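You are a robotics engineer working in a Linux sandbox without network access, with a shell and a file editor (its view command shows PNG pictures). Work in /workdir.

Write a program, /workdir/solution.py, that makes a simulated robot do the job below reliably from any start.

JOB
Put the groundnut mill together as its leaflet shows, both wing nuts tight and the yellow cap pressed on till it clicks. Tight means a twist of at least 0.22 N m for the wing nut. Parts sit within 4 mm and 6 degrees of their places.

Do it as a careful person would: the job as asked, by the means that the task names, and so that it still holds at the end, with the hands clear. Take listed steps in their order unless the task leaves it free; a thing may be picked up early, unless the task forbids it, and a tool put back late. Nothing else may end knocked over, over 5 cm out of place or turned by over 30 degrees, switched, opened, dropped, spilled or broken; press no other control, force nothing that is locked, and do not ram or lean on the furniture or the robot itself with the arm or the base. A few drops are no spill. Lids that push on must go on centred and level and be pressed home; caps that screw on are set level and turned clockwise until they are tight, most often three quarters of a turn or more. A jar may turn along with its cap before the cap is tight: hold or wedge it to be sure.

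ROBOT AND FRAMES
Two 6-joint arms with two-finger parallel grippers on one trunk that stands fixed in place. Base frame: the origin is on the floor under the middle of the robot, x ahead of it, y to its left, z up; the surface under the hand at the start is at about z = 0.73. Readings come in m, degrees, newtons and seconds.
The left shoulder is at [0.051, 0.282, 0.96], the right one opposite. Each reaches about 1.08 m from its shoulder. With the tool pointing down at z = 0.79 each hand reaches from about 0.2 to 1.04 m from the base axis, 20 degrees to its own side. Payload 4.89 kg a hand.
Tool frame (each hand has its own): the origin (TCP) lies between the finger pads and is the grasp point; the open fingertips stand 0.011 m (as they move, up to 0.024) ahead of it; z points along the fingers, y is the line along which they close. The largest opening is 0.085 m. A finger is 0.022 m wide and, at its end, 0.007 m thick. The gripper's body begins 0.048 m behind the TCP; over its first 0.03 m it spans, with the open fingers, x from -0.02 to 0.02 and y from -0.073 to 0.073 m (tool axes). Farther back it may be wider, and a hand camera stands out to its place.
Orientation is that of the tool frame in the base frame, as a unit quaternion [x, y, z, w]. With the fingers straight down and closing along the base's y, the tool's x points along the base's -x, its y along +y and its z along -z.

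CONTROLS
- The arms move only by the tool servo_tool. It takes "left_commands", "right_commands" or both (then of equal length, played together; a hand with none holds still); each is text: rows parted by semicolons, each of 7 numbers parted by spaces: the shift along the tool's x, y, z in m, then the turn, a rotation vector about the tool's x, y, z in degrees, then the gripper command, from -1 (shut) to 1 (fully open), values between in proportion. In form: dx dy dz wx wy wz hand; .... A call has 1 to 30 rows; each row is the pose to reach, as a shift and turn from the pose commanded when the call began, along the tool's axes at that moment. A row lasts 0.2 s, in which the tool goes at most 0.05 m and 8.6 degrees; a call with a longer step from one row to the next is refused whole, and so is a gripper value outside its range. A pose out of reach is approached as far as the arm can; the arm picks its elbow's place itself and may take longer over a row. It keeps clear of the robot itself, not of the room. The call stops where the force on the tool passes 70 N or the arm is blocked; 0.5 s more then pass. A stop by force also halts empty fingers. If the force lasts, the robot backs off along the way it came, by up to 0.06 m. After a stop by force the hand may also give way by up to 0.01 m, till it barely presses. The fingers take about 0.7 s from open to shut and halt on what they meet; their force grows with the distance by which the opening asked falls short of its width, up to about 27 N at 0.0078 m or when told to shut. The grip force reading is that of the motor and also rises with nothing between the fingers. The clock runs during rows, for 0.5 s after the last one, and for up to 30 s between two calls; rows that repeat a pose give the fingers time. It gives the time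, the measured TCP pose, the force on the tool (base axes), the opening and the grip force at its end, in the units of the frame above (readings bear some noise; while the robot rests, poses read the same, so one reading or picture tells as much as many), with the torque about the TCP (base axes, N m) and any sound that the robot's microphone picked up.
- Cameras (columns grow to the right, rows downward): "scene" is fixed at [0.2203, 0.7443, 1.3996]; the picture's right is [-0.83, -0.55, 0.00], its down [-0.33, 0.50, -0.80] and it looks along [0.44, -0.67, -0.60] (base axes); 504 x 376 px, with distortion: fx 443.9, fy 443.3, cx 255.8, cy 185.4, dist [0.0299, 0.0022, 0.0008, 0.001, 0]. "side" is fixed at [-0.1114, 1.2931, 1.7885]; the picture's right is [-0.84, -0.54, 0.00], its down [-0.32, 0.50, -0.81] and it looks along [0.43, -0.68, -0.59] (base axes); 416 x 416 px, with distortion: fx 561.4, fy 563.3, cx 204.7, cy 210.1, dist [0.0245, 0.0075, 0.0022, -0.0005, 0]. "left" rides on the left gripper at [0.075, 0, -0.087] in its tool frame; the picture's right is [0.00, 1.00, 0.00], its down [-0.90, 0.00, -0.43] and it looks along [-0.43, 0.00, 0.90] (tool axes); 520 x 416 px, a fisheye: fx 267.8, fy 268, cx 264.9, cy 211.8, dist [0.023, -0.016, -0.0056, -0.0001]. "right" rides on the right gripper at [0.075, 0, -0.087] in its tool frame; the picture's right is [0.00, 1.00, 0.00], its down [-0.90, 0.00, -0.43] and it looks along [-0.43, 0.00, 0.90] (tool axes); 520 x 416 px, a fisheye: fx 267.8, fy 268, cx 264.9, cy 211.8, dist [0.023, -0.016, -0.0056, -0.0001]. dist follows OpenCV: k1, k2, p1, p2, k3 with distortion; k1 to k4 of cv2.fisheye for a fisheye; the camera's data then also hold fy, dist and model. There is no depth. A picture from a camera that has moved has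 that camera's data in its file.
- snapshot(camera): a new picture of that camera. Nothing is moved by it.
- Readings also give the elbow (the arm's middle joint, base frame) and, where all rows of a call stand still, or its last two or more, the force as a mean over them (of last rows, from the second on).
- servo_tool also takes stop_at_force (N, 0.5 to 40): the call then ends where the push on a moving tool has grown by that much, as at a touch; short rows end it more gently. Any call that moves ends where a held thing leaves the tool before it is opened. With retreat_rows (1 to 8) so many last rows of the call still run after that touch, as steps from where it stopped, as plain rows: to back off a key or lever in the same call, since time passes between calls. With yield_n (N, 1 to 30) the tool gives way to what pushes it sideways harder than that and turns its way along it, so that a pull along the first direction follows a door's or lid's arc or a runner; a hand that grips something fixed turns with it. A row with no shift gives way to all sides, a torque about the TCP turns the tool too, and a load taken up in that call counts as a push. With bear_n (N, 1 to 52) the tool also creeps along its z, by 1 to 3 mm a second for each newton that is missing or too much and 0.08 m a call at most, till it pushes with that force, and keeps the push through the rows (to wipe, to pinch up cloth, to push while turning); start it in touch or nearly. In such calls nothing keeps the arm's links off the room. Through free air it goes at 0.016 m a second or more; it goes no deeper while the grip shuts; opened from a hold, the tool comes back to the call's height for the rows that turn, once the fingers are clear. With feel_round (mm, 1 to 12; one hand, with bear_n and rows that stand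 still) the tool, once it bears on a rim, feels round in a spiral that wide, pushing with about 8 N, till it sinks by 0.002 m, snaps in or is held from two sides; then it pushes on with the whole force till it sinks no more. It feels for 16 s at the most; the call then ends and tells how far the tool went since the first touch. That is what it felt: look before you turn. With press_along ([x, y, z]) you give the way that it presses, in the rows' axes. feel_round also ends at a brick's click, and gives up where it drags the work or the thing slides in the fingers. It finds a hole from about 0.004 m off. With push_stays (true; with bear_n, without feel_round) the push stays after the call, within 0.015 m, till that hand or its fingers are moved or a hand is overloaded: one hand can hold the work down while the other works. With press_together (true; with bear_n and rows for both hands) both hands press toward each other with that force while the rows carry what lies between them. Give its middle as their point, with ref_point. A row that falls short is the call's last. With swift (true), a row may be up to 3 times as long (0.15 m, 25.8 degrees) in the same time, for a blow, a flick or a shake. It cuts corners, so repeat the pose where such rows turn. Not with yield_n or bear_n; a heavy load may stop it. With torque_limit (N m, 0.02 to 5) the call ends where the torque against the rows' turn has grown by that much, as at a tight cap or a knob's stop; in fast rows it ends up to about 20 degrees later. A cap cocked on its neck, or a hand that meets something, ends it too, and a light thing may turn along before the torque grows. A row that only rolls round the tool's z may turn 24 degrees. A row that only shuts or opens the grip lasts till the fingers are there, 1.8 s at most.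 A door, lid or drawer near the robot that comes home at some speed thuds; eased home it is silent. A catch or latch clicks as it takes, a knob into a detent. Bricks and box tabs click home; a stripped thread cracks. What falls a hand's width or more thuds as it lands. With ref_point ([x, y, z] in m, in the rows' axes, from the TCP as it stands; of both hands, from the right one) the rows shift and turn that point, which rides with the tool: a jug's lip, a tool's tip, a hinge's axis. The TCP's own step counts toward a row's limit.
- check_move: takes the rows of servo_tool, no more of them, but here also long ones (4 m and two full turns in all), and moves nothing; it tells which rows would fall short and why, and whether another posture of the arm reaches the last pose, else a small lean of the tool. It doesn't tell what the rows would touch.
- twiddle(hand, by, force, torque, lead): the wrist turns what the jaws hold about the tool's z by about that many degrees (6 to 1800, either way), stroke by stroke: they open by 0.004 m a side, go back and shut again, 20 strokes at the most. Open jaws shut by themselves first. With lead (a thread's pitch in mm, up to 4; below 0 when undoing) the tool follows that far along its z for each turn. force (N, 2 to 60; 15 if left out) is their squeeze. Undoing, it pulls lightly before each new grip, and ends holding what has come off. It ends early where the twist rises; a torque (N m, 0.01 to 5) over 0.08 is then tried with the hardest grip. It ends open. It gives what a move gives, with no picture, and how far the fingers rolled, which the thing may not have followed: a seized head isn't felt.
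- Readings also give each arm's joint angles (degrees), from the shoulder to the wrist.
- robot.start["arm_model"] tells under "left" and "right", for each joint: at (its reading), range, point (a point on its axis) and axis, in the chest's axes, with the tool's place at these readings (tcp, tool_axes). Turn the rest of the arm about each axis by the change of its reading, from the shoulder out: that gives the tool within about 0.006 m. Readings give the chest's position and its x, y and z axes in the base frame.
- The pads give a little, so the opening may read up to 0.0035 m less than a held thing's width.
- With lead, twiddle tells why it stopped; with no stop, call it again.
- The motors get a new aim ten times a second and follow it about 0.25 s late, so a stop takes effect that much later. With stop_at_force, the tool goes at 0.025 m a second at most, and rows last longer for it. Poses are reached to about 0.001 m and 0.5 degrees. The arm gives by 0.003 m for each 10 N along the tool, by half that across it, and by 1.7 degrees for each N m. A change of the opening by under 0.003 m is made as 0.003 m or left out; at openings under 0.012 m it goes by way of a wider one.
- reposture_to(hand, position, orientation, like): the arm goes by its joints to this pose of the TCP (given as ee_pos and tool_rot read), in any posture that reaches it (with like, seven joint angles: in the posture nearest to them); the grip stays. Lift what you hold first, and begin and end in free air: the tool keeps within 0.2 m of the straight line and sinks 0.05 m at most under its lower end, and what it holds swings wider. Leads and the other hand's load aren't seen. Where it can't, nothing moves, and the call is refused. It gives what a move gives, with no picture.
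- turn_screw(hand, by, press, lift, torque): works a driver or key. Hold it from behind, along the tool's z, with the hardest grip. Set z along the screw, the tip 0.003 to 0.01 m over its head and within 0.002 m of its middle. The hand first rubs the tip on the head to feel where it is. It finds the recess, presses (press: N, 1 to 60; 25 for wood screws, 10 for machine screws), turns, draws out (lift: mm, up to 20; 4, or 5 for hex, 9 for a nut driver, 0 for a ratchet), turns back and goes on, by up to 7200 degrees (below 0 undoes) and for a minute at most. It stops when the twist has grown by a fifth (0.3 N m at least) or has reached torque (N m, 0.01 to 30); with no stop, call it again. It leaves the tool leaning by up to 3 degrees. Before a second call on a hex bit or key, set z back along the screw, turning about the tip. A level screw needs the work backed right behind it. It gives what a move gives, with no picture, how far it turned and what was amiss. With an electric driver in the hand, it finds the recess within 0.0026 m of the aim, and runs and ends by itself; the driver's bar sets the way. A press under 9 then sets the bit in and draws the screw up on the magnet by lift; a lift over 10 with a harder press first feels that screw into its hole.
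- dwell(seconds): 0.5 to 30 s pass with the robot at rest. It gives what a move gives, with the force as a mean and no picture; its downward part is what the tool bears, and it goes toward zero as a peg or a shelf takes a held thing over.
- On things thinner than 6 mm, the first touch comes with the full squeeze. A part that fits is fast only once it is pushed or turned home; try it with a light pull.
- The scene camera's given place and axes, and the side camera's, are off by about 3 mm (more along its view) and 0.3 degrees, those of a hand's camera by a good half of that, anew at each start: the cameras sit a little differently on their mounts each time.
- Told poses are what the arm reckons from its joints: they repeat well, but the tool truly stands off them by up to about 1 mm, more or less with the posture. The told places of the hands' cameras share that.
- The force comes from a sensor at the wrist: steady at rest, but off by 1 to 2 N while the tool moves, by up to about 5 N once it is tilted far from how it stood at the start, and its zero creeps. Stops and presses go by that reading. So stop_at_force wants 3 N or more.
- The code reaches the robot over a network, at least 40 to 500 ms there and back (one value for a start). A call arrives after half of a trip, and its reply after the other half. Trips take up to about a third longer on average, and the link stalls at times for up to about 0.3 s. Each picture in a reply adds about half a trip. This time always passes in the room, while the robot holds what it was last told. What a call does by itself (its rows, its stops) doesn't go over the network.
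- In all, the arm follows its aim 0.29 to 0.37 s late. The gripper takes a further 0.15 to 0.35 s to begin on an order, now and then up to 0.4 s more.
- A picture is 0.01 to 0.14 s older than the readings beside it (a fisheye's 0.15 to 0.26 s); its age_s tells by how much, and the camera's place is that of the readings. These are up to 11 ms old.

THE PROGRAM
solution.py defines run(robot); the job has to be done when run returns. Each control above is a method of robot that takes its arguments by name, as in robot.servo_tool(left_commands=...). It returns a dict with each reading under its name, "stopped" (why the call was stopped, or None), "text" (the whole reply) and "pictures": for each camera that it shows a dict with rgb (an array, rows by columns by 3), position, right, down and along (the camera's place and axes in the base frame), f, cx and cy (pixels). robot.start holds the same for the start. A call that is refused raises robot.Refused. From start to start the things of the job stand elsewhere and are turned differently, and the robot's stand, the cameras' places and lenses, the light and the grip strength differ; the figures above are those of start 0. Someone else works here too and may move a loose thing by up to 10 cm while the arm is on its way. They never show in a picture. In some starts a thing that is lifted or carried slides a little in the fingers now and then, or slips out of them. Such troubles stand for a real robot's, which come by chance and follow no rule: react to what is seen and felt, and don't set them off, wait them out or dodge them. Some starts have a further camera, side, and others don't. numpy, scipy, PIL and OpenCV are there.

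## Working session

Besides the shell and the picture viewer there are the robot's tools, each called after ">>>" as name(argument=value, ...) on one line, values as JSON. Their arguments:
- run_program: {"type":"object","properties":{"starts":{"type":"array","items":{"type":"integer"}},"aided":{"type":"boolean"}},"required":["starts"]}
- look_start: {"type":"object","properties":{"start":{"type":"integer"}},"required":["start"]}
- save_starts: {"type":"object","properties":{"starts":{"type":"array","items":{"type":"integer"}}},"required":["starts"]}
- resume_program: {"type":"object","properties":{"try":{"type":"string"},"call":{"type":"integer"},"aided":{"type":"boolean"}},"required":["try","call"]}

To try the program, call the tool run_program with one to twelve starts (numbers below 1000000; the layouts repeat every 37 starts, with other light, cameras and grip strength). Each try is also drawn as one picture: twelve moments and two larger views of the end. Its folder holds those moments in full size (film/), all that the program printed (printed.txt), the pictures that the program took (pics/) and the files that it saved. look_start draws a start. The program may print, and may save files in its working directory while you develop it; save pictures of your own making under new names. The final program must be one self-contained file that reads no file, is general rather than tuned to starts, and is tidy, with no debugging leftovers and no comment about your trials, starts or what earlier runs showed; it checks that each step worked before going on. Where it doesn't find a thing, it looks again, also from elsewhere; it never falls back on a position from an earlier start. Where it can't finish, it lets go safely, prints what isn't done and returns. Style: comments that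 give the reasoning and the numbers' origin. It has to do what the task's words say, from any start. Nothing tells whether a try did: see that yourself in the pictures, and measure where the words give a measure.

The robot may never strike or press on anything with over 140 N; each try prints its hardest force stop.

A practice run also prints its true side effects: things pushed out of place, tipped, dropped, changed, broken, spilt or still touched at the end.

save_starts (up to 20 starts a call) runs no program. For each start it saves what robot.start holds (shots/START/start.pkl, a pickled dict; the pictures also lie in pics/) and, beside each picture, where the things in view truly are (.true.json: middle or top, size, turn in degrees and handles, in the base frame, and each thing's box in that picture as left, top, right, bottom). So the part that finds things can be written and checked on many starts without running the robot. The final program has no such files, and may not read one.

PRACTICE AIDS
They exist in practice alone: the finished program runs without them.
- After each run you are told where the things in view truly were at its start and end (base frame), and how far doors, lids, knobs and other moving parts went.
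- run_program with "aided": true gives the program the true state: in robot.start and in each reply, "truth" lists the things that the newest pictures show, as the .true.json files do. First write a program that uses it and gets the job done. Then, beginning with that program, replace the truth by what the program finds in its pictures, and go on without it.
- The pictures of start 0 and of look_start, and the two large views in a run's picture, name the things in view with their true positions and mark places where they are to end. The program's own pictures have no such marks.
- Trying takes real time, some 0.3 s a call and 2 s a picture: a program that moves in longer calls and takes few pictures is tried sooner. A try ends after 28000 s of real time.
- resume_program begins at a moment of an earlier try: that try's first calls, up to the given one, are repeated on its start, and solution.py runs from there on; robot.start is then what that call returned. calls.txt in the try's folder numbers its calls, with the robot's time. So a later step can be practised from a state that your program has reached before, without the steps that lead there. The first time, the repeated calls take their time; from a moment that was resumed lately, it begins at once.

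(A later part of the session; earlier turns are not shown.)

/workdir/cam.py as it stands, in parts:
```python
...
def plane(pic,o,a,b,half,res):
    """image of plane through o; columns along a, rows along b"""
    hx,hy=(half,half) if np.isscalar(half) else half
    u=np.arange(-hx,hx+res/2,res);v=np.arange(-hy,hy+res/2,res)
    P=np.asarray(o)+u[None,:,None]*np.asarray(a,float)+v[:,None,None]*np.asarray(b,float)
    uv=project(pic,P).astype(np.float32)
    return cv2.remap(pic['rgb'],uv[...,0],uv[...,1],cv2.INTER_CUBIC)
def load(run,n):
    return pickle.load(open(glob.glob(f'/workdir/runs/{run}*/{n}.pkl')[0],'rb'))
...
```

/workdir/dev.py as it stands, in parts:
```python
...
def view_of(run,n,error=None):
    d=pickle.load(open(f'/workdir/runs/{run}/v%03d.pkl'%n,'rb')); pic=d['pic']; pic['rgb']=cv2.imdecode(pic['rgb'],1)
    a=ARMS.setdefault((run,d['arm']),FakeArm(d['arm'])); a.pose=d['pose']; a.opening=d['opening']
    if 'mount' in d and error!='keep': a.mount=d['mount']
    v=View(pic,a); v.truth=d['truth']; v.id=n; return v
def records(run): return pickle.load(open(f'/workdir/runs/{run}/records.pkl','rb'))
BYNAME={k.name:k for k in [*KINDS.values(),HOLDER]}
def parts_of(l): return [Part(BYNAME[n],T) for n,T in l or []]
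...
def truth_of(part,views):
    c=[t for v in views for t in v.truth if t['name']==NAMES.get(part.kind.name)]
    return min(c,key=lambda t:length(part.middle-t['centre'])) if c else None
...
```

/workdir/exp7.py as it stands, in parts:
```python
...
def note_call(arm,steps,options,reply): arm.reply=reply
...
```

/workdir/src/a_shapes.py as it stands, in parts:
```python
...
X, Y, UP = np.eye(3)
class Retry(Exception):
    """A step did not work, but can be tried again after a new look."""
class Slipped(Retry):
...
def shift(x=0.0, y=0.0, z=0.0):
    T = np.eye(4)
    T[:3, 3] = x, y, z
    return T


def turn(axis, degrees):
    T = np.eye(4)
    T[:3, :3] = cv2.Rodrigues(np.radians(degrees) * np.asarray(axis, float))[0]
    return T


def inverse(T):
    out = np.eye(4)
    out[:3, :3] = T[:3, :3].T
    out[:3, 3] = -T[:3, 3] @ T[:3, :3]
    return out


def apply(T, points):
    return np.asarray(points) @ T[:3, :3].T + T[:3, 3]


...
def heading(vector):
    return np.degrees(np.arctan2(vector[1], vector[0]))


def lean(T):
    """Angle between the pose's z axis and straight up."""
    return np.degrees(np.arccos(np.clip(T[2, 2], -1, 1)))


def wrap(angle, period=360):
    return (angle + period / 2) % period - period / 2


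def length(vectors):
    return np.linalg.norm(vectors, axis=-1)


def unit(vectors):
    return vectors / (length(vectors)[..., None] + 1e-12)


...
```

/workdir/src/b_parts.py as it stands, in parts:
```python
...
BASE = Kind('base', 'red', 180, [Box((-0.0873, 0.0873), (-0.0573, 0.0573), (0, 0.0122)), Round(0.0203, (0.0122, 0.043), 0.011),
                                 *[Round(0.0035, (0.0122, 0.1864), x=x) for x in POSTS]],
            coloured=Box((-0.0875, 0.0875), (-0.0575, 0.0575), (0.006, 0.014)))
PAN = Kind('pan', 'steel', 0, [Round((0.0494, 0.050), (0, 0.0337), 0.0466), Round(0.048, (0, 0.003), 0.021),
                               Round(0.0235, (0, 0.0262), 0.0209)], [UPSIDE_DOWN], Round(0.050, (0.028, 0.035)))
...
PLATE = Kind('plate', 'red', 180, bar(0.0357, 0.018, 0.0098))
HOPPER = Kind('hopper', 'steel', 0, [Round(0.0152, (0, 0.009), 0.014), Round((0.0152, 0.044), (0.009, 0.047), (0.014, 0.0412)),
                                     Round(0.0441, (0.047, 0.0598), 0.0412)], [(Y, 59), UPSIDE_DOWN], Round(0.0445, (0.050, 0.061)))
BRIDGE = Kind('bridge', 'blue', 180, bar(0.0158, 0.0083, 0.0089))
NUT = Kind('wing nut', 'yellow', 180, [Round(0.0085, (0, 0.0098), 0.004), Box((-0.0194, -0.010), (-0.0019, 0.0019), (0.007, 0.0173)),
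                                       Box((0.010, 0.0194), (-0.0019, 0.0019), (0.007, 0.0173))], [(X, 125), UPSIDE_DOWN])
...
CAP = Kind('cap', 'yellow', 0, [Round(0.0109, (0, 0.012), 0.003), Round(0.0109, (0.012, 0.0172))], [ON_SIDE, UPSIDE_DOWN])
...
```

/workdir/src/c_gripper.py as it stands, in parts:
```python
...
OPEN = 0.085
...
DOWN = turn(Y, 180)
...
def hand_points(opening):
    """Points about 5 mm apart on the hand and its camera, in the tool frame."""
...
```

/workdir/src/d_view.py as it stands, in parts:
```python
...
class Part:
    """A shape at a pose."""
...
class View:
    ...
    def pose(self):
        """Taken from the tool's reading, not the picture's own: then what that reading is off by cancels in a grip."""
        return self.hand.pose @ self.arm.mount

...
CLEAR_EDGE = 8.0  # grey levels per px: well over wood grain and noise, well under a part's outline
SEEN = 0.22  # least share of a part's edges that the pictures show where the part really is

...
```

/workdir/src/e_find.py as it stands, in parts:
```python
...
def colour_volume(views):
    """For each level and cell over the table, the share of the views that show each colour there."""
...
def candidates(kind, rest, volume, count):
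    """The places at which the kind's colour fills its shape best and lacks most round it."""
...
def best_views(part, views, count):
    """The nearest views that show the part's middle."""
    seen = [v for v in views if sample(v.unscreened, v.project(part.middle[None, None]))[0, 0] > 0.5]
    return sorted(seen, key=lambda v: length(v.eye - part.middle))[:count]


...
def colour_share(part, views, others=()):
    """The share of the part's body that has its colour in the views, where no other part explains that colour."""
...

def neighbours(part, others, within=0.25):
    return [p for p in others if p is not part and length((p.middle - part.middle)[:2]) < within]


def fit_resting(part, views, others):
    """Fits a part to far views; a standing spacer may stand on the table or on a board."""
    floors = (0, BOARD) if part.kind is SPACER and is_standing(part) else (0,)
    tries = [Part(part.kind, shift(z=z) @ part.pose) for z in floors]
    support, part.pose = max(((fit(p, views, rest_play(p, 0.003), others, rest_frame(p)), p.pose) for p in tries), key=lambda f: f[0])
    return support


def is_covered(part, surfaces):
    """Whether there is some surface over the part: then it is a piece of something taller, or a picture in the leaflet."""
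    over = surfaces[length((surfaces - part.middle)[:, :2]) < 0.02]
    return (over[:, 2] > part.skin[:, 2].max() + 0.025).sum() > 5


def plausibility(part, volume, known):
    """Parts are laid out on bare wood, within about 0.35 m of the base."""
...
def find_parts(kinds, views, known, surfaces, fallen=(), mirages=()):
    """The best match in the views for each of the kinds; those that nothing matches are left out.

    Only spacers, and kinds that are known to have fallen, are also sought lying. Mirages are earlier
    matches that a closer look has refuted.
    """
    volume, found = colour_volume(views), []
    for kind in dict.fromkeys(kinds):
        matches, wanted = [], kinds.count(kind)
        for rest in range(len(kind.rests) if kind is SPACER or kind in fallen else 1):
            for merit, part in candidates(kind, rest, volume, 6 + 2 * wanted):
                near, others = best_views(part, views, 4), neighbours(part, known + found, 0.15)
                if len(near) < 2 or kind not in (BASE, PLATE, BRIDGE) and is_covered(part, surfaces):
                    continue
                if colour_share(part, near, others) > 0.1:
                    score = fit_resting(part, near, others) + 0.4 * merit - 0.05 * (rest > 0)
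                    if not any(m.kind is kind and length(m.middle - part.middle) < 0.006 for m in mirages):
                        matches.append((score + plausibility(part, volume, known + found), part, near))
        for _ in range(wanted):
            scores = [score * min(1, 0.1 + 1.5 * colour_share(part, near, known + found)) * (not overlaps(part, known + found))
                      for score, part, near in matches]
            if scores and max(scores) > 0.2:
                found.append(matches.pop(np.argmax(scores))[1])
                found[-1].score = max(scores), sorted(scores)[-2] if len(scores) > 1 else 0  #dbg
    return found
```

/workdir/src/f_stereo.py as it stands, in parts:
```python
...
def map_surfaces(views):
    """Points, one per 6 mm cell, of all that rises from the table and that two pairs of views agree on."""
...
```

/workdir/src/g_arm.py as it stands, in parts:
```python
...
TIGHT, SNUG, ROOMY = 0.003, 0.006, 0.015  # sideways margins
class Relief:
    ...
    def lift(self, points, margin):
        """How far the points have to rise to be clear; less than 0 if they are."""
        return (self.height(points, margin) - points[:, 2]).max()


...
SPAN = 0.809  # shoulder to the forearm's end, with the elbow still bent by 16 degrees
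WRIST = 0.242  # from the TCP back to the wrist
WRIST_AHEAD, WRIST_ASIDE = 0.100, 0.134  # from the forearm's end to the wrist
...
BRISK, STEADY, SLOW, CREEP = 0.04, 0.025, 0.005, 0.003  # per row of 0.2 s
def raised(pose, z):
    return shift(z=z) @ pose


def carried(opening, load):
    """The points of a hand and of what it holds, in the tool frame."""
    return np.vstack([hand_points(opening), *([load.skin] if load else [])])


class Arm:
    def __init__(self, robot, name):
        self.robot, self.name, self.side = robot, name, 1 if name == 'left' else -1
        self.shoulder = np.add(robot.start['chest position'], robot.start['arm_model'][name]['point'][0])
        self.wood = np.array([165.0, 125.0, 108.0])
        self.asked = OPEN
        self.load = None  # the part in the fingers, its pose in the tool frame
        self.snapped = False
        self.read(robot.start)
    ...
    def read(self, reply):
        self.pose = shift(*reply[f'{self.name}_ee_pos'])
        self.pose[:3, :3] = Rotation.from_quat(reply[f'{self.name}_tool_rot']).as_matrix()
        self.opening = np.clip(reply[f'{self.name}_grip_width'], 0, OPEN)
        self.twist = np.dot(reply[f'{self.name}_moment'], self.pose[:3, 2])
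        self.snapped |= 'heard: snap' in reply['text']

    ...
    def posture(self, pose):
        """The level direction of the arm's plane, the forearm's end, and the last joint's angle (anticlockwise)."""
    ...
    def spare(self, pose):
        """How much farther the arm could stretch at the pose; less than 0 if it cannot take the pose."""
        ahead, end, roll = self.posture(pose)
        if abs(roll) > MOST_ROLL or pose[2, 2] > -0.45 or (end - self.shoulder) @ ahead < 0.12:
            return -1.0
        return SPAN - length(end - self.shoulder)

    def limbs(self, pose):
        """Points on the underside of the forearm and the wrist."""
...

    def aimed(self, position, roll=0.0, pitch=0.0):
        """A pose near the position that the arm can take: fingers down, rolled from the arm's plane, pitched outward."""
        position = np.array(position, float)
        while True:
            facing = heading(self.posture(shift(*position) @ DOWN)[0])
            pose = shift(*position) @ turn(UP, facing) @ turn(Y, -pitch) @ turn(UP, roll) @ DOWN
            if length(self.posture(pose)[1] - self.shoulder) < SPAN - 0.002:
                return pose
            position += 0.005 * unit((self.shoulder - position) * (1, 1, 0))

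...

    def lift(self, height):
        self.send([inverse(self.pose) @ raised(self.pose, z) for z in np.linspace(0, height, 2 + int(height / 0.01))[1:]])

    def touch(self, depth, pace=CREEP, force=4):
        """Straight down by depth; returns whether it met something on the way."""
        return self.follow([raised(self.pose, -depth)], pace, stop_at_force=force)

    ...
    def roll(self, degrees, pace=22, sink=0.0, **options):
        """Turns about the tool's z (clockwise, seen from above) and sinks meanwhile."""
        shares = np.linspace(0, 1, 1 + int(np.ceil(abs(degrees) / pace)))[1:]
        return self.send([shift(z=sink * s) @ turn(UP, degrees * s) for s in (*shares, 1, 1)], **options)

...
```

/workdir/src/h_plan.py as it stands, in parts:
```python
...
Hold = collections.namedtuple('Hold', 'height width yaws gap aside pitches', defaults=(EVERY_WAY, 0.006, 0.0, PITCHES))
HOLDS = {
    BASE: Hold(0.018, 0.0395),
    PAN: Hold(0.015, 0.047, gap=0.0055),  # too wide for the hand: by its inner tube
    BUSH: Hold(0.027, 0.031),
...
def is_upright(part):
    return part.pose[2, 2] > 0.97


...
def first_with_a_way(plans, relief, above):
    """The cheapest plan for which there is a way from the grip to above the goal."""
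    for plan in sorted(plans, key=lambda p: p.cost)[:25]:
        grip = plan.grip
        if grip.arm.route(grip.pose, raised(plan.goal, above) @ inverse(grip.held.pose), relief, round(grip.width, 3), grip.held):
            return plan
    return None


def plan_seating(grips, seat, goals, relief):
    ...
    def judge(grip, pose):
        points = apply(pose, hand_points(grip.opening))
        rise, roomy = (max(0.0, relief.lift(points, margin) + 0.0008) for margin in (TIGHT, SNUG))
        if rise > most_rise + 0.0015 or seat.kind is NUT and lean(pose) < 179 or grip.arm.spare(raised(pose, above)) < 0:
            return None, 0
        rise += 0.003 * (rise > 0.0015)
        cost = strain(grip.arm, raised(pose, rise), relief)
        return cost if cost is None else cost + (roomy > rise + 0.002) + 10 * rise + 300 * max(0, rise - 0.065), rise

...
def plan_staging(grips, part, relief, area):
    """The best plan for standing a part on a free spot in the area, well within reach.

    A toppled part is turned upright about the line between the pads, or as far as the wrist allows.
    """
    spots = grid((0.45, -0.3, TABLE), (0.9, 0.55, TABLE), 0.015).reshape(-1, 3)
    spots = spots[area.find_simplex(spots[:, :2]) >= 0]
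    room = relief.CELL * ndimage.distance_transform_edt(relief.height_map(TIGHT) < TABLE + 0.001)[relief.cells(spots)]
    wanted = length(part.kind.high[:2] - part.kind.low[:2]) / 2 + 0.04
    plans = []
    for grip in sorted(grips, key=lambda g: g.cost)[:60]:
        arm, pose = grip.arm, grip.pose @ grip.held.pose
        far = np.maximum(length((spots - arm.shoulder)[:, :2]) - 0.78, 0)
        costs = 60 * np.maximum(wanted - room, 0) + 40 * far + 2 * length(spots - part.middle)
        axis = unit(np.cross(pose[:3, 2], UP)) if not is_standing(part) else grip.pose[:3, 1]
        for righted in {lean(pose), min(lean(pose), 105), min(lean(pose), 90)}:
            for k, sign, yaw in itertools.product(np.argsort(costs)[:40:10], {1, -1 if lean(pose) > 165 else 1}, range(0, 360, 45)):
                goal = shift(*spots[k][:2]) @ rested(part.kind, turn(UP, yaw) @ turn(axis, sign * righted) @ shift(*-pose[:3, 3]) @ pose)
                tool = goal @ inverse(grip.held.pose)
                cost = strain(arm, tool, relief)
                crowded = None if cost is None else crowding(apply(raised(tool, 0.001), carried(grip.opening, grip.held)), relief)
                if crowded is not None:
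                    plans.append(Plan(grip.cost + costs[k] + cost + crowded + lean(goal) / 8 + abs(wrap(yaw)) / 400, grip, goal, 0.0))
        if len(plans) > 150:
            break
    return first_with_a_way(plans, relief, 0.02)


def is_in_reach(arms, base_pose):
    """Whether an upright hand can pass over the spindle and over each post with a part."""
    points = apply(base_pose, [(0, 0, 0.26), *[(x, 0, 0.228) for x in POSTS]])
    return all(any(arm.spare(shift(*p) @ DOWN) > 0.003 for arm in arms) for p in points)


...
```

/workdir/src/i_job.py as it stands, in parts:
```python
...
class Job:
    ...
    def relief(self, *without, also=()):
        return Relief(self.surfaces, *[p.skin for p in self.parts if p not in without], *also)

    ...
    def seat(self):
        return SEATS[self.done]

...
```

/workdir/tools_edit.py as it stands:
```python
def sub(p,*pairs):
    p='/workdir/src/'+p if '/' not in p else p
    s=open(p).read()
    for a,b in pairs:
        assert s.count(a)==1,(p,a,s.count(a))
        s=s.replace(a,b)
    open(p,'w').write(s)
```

```bash
cd /workdir; cat > t_h2.py <<'EOF'
from dev import *
import collections
S=collections.defaultdict(list);L=collections.defaultdict(list)
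for d in sorted(glob.glob('runs/025_*')):
    run=d[5:]; R=records(run); seen=collections.Counter()
    for n in range(1,21,2): view_of(run,n).colours
    for r in R:
        if r['tag'] in('hover','load') and seen[r['tag'],r['part'][0]]<3:
            seen[r['tag'],r['part'][0]]+=1
            v=view_of(run,r['views'][0]); k=BYNAME[r['part'][0]]; p=Part(k,r['part'][1]); t=truth_of(p,[v])
            if k is not CAP and (t is None or length(p.middle-t['centre'])>0.006): continue
            (S if r['tag']=='hover' else L)[k.name].append(colour_share(p,[v]))
for k in S: print(k,'hover',np.sort(S[k])[:4].round(2),'load',np.sort(L[k])[:4].round(2))
run='025_start1'
V=[view_of(run,n) for n in range(1,21)]
surf=map_surfaces(V); V=V[::2]; vol=colour_volume(V); known=parts_of([r for r in records(run) if r['tag']=='found'][0]['mill'])
for kind in (PAN,HOPPER):
    for merit,part in candidates(kind,0,vol,5):
        near=best_views(part,V,4)
        s=fit_resting(part,near,known); print(kind.name,part.middle,'merit %.2f sup %.2f col %.2f pl %.2f'%(merit,s,colour_share(part,near),plausibility(part,vol,known)),is_covered(part,surf))
EOF
python3 t_h2.py
```

```text
bush hover [0.78 0.87 0.9  0.92] load [0.78 0.81 0.81 0.81]
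pan hover [0.59 0.65 0.69 0.7 ] load [0.58 0.64 0.67 0.69]
spindle hover [0.28 0.29 0.32 0.33] load [0.49 0.56 0.56 0.58]
burr hover [0.88 0.91 0.91 0.91] load [0.87 0.9  0.91 0.93]
worm hover [0.71 0.75 0.76 0.78] load [0.76 0.77 0.78 0.79]
spacer hover [0.62 0.76 0.77 0.77] load [0.78 0.89 0.89 0.9 ]
plate hover [0.73 0.77 0.82 0.88] load [0.79 0.86 0.86 0.88]
hopper hover [0.56 0.57 0.59 0.6 ] load [0.29 0.32 0.35 0.6 ]
bridge hover [0.76 0.79 0.8  0.8 ] load [0.73 0.74 0.74 0.74]
wing nut hover [0.67 0.68 0.76 0.76] load [0.63 0.69 0.7  0.76]
crank hover [0.94 0.96 0.98] load [0.9  0.9  0.92]
cap hover [0.94 0.95 0.95 0.96] load [0.91 0.95 0.97]
base hover [0.92] load []
pan [0.8267 0.4657 0.7469] merit 0.58 sup 0.46 col 0.95 pl -0.11 False
pan [0.695  0.4873 0.7469] merit 0.47 sup 0.18 col 0.75 pl -0.11 False
pan [ 0.9612 -0.3241  0.7469] merit 0.33 sup 0.09 col 0.59 pl -0.49 False
pan [ 0.9615 -0.1978  0.7469] merit 0.30 sup 0.10 col 0.43 pl -0.34 True
pan [0.5839 0.5027 0.7469] merit 0.28 sup 0.09 col 0.28 pl -0.10 False
hopper [0.6919 0.4637 0.7599] merit 0.66 sup 0.59 col 0.96 pl -0.11 False
hopper [ 1.04   -0.4069  0.7599] merit 0.41 sup 0.18 col 0.77 pl -0.59 False
hopper [ 1.1332 -0.3185  0.7599] merit 0.39 sup 0.14 col 0.83 pl -0.58 False
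hopper [0.9534 0.1002 0.7599] merit 0.31 sup 0.24 col 0.46 pl -0.12 False
hopper [0.8097 0.467  0.7599] merit 0.31 sup 0.28 col 0.68 pl -0.14 False
```

```bash
cd /workdir; cp -r src src_025; python3 - <<'EOF'
from tools_edit import sub
sub('a_shapes.py',("""def wrap(angle""","""def angle_between(A, B):
    return np.degrees(np.arccos(np.clip(((A[:3, :3] * B[:3, :3]).sum() - 1) / 2, -1, 1)))


def wrap(angle"""))
s=open('src/g_arm.py').read()
a,b=s.index("    def aimed("),s.index("    def lift(self, height)")
s=s[:a]+'''    def aimed(self, position, roll):
        """The pose with the fingers down at the position, rolled from the arm's plane."""
        facing = heading(self.posture(shift(*position) @ DOWN)[0])
        return shift(*position) @ turn(UP, facing + roll) @ DOWN

    def drawn_in(self, position, roll):
        """Like aimed, but nearer to the shoulder if the position is out of reach."""
        inward = unit((self.shoulder - position) * (1, 1, 0))
        poses = (self.aimed(position + way * inward, roll) for way in np.arange(0, 0.5, 0.005))
        return next((pose for pose in poses if self.spare(pose) > 0.002), self.aimed(position, roll))

    def leaned(self, pose, pivot=0.0):
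        """The pose, leaning outward as little as brings it within reach (a degree gains 4 mm), or None.

        It turns about the point that lies pivot ahead of the TCP.
        """
        about, axis = shift(*apply(pose, pivot * UP)), np.cross(self.posture(pose)[0], UP)
        poses = (about @ turn(axis, degrees) @ inverse(about) @ pose for degrees in range(25))
        return next((pose for pose in poses if self.spare(pose) >= 0), None)

    def over(self, pose, z):
        """The pose raised to the height z, or as near to it as the arm reaches."""
        poses = (raised(pose, rise) for rise in np.linspace(max(0, z - pose[2, 3]), 0, 12))
        return next((high for high in poses if self.spare(high) > -SLACK), pose)

    # Paths

    def split(self, pose):
        """Position, tilt (a level rotation vector) and yaw, the yaw counted as the last joint has to turn."""
        tilt = unit(np.cross(pose[:3, 2], UP)) * (180 - lean(pose))
        ahead, _, roll = self.posture(pose)
        about = heading(ahead) + roll
        return np.r_[pose[:3, 3], tilt, about + wrap(heading(-(turn(tilt, -1) @ pose)[:3, 0]) - about)]

    def line(self, start, goal, pace):
        """Poses after start up to goal; a row may turn by 8.6 degrees."""
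        a, b = self.split(start), self.split(goal)

        def divided(rows):
            return [shift(*p[:3]) @ turn(p[3:6], 1) @ turn(UP, p[6]) @ DOWN for p in np.linspace(a, b, rows + 1)]

        turned = 4 * max(itertools.starmap(angle_between, itertools.pairwise(divided(4))))
        return divided(1 + int(max(length((b - a)[:3]) / pace, turned / 7.8)))[1:]

    def route(self, start, goal, relief, body, low):
        """Poses from above start to above goal at which the body's points clear the relief, or None.

        An empty hand stays high. A load stays low, and goes round tall things rather than over them.
        """
        level = (min if low else max)(start[2, 3], goal[2, 3])

        def least_height(pose):
            return pose[2, 3] + 0.012 + max(relief.lift(apply(pose, body), ROOMY), relief.lift(self.limbs(pose), ROOMY))

        def cleared(pose, least):
            high = self.over(raised(pose, least - pose[2, 3]), level)
            if self.spare(high) > -SLACK:
                return high
            for _ in range(3):
                high = self.leaned(raised(pose, least - pose[2, 3]))
                if high is None or least_height(high) < least + 0.002:
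                    return high
                least = least_height(high)
            return None

        straight = self.line(start, goal, STEADY)
        middle = straight[len(straight) // 2]
        across = unit(np.cross((goal - start)[:3, 3], UP))
        inward = unit((self.shoulder - middle[:3, 3]) * (1, 1, 0))
        routes = []
        for detour in (0 * UP, 0.1 * across, -0.1 * across, 0.08 * inward, 0.16 * inward):
            via = shift(*detour) @ middle
            poses = [start, *self.line(start, via, STEADY), *self.line(via, goal, STEADY)] if detour.any() else [start, *straight]
            # The arm rounds corners, so it rises a row early; and it does not dip between two obstacles.
            need = ndimage.maximum_filter1d([least_height(pose) for pose in poses], 3)
            need = np.minimum(np.maximum.accumulate(need), np.maximum.accumulate(need[::-1])[::-1])
            poses = list(map(cleared, poses, need))
            if all(pose is not None for pose in poses):
                routes.append((np.mean([pose[2, 3] for pose in poses]) + 0.3 * length(detour), poses))
                if not low or need.max() <= max(need[0], level) + 0.03:
                    break
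        return min(routes, key=lambda r: r[0])[1] if routes else None

    # Moves

    def send(self, steps, **options):
        """Plays steps that are given in the tool frame. Returns whether one of the options ended the call."""
        command = 2 * self.asked / OPEN - 1
        rows = [(*T[:3, 3], *Rotation.from_matrix(T[:3, :3]).as_rotvec(degrees=True), command) for T in steps]
        text = '; '.join(' '.join(f'{value:.5f}' for value in row) for row in rows)
        try:
            reply = self.robot.servo_tool(**{f'{self.name}_commands': text}, **options)
        except self.robot.Refused as why:
            raise Retry(f'a move was refused ({why})')
        self.read(reply)
        note_call(self, steps, options, reply)  #dbg
        why = reply['stopped'] or ''
        if self.load and ('left the tool' in why or self.opening < 0.0015):
            kind, self.load = self.load.kind, None
            raise Slipped(kind)
        if 'blocked' in why or 'its limit' in why:
            raise Retry(f'the {self.name} arm met something')
        return bool(why)

    def follow(self, poses, pace, **options):
        """Goes through the poses, and returns whether it stopped at a touch.

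        Steps are taken from the measured pose, so each call also makes up for what the last one missed.
        """
        rows = [row for a, b in itertools.pairwise([self.pose, *poses]) for row in self.line(a, b, pace)]
        rows += rows[-1:] * 2  # the arm is 0.3 s behind its aim, and a picture another 0.2 s
        while rows:
            # A row's turn is told as a rotation vector, which is unique only below half a turn.
            count = (np.cumsum(list(map(angle_between, [self.pose, *rows], rows[:30]))) < 175).sum()
            if self.send([inverse(self.pose) @ row for row in rows[:count]], **options):
                return True
            rows = rows[count:]
        if length((self.pose - poses[-1])[:3, 3]) > 0.005:
            raise Retry(f'the {self.name} arm fell short')
        return False

    def travel(self, goal, relief, opening=OPEN, **guard):
        """Up, across and down to the goal; by touch where it comes down close beside something.

        An empty hand takes on the given opening once it is up.
        """
        def go(poses, pace, **options):
            if self.follow(poses, pace, **options):
                raise Retry(f'the {self.name} hand met something')

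        shape = carried(round(self.opening, 3) if self.load else opening, self.load)
        poses = self.route(self.pose, goal, relief, shape if self.load else ANY_OPENING, self.load is not None)
        if poses is None:
            raise Retry(f'the {self.name} arm has no free way')
        if poses[0][2, 3] > self.pose[2, 3] + 0.003:
            go([self.over(self.pose, poses[0][2, 3]), poses[0]], STEADY, **guard)
        if not self.load:
            self.asked = opening
        go([*poses, self.over(goal, poses[-1][2, 3])], STEADY if self.load else BRISK, **guard)
        left = self.pose[2, 3] - goal[2, 3]
        close = np.clip(relief.lift(apply(goal, shape), SNUG) + 0.006, 0, max(0, left))
        if abs(left - close) > 0.002:
            go([raised(goal, close)], STEADY, **guard)
        if close > 0.002:
            go([goal], SLOW, stop_at_force=8)

    def settle(self, goal):
        """The joints have about 0.5 mm of slack, so the hand comes to an exact pose from the same side each time."""
        back = self.over(shift(y=0.002 * self.side) @ goal, goal[2, 3] + 0.008)
        self.follow([back, back, self.over(goal, goal[2, 3] + 0.006), goal], STEADY)

'''+s[b:]
s=s.replace('''        return self.send([shift(z=sink * s) @ turn(UP, degrees * s) for s in (*shares, 1, 1)], **options)''','''        return self.send([shift(*-sink * s * self.pose[2, :3]) @ turn(UP, degrees * s) for s in (*shares, 1, 1)], **options)''')
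s=s.replace('''WRIST = 0.242''','''SLACK = 0.004  # by which a pose on the way may lie beyond that
WRIST = 0.242''')
s=s.replace('''class Arm:''','''ANY_OPENING = np.vstack([hand_points(0.0), hand_points(OPEN)])


class Arm:''')
open('src/g_arm.py','w').write(s)

s=open('src/h_plan.py').read()
s=s[:s.index("\n\ndef is_in_reach")]
open('src/h_plan.py','w').write(s)
sub('h_plan.py',("    BASE: Hold(0.018, 0.0395),\n",""),
("""        if grip.arm.route(grip.pose, raised(plan.goal, above) @ inverse(grip.held.pose), relief, round(grip.width, 3), grip.held):""",
"""        if grip.arm.route(grip.pose, raised(plan.goal, above) @ inverse(grip.held.pose), relief, carried(grip.width, grip.held), low=True):"""),
("rise > most_rise + 0.0015 or seat.kind is NUT and lean(pose) < 179 or","rise > most_rise + 0.0015 or"),
("""    spots = spots[area.find_simplex(spots[:, :2]) >= 0]
""","""    elsewhere = length((spots - part.middle)[:, :2]) > 0.03 * is_upright(part)
    spots = spots[elsewhere & (area.find_simplex(spots[:, :2]) >= 0)]
"""))
sub('e_find.py',("""                if len(near) < 2 or kind not in (BASE, PLATE, BRIDGE) and is_covered(part, surfaces):
                    continue
                if colour_share(part, near, others) > 0.1:
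                    score = fit_resting(part, near, others) + 0.4 * merit - 0.05 * (rest > 0)
""","""                covered = kind not in (BASE, PLATE, BRIDGE) and is_covered(part, surfaces)
                if len(near) > 1 and colour_share(part, near, others) > 0.1:
                    score = fit_resting(part, near, others) + 0.4 * merit - 0.05 * (rest > 0) - 0.3 * covered
"""),
("""def neighbours(""","""def is_shown(part, views, support):
    \"\"\"Whether a part is really there; edges alone can be matched by chance, and so can colour.\"\"\"
    return support > SEEN and colour_share(part, views) > 0.2


def neighbours("""))
sub('d_view.py',("SEEN = 0.22 ","SEEN = 0.2 "))
EOF
python3 --version; grep -n "itertools.pairwise" -c src/*.py; python3 - <<'EOF'
import pickle
print(open('/workdir/runs/026_start3/printed.txt').read()[:300])
EOF
```

```text
Python 3.13.15
src/a_shapes.py:0
src/b_parts.py:0
src/c_gripper.py:0
src/d_view.py:0
src/e_find.py:0
src/f_stereo.py:0
src/g_arm.py:2
src/h_plan.py:0
src/i_job.py:0
src/y_debug.py:0
(0, 0, 0) at 0.4 0.2 -0.02  | 187.3 F 0 -1 -0.6 M -0.01 -0.03 | 185.8 F -0 -0 -0.5 M -0.05 -0.01 | 184.1 F -0 -0 -0.5 M -0.02 -0.05 | 182.3 F 0 0 -0.6 M 0.02 -0.01 | 181.1 F 0 -0 -0.3 M 0.03 -0.02 | 179.5 F 0 0 -0.2 M 0.06 -0.02 | 178.0 F 0 -0 -0.2 M 0.04 -0.01
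(0, 0, 0.6) at -0.0 -0.3 0.47  | 187.1
```

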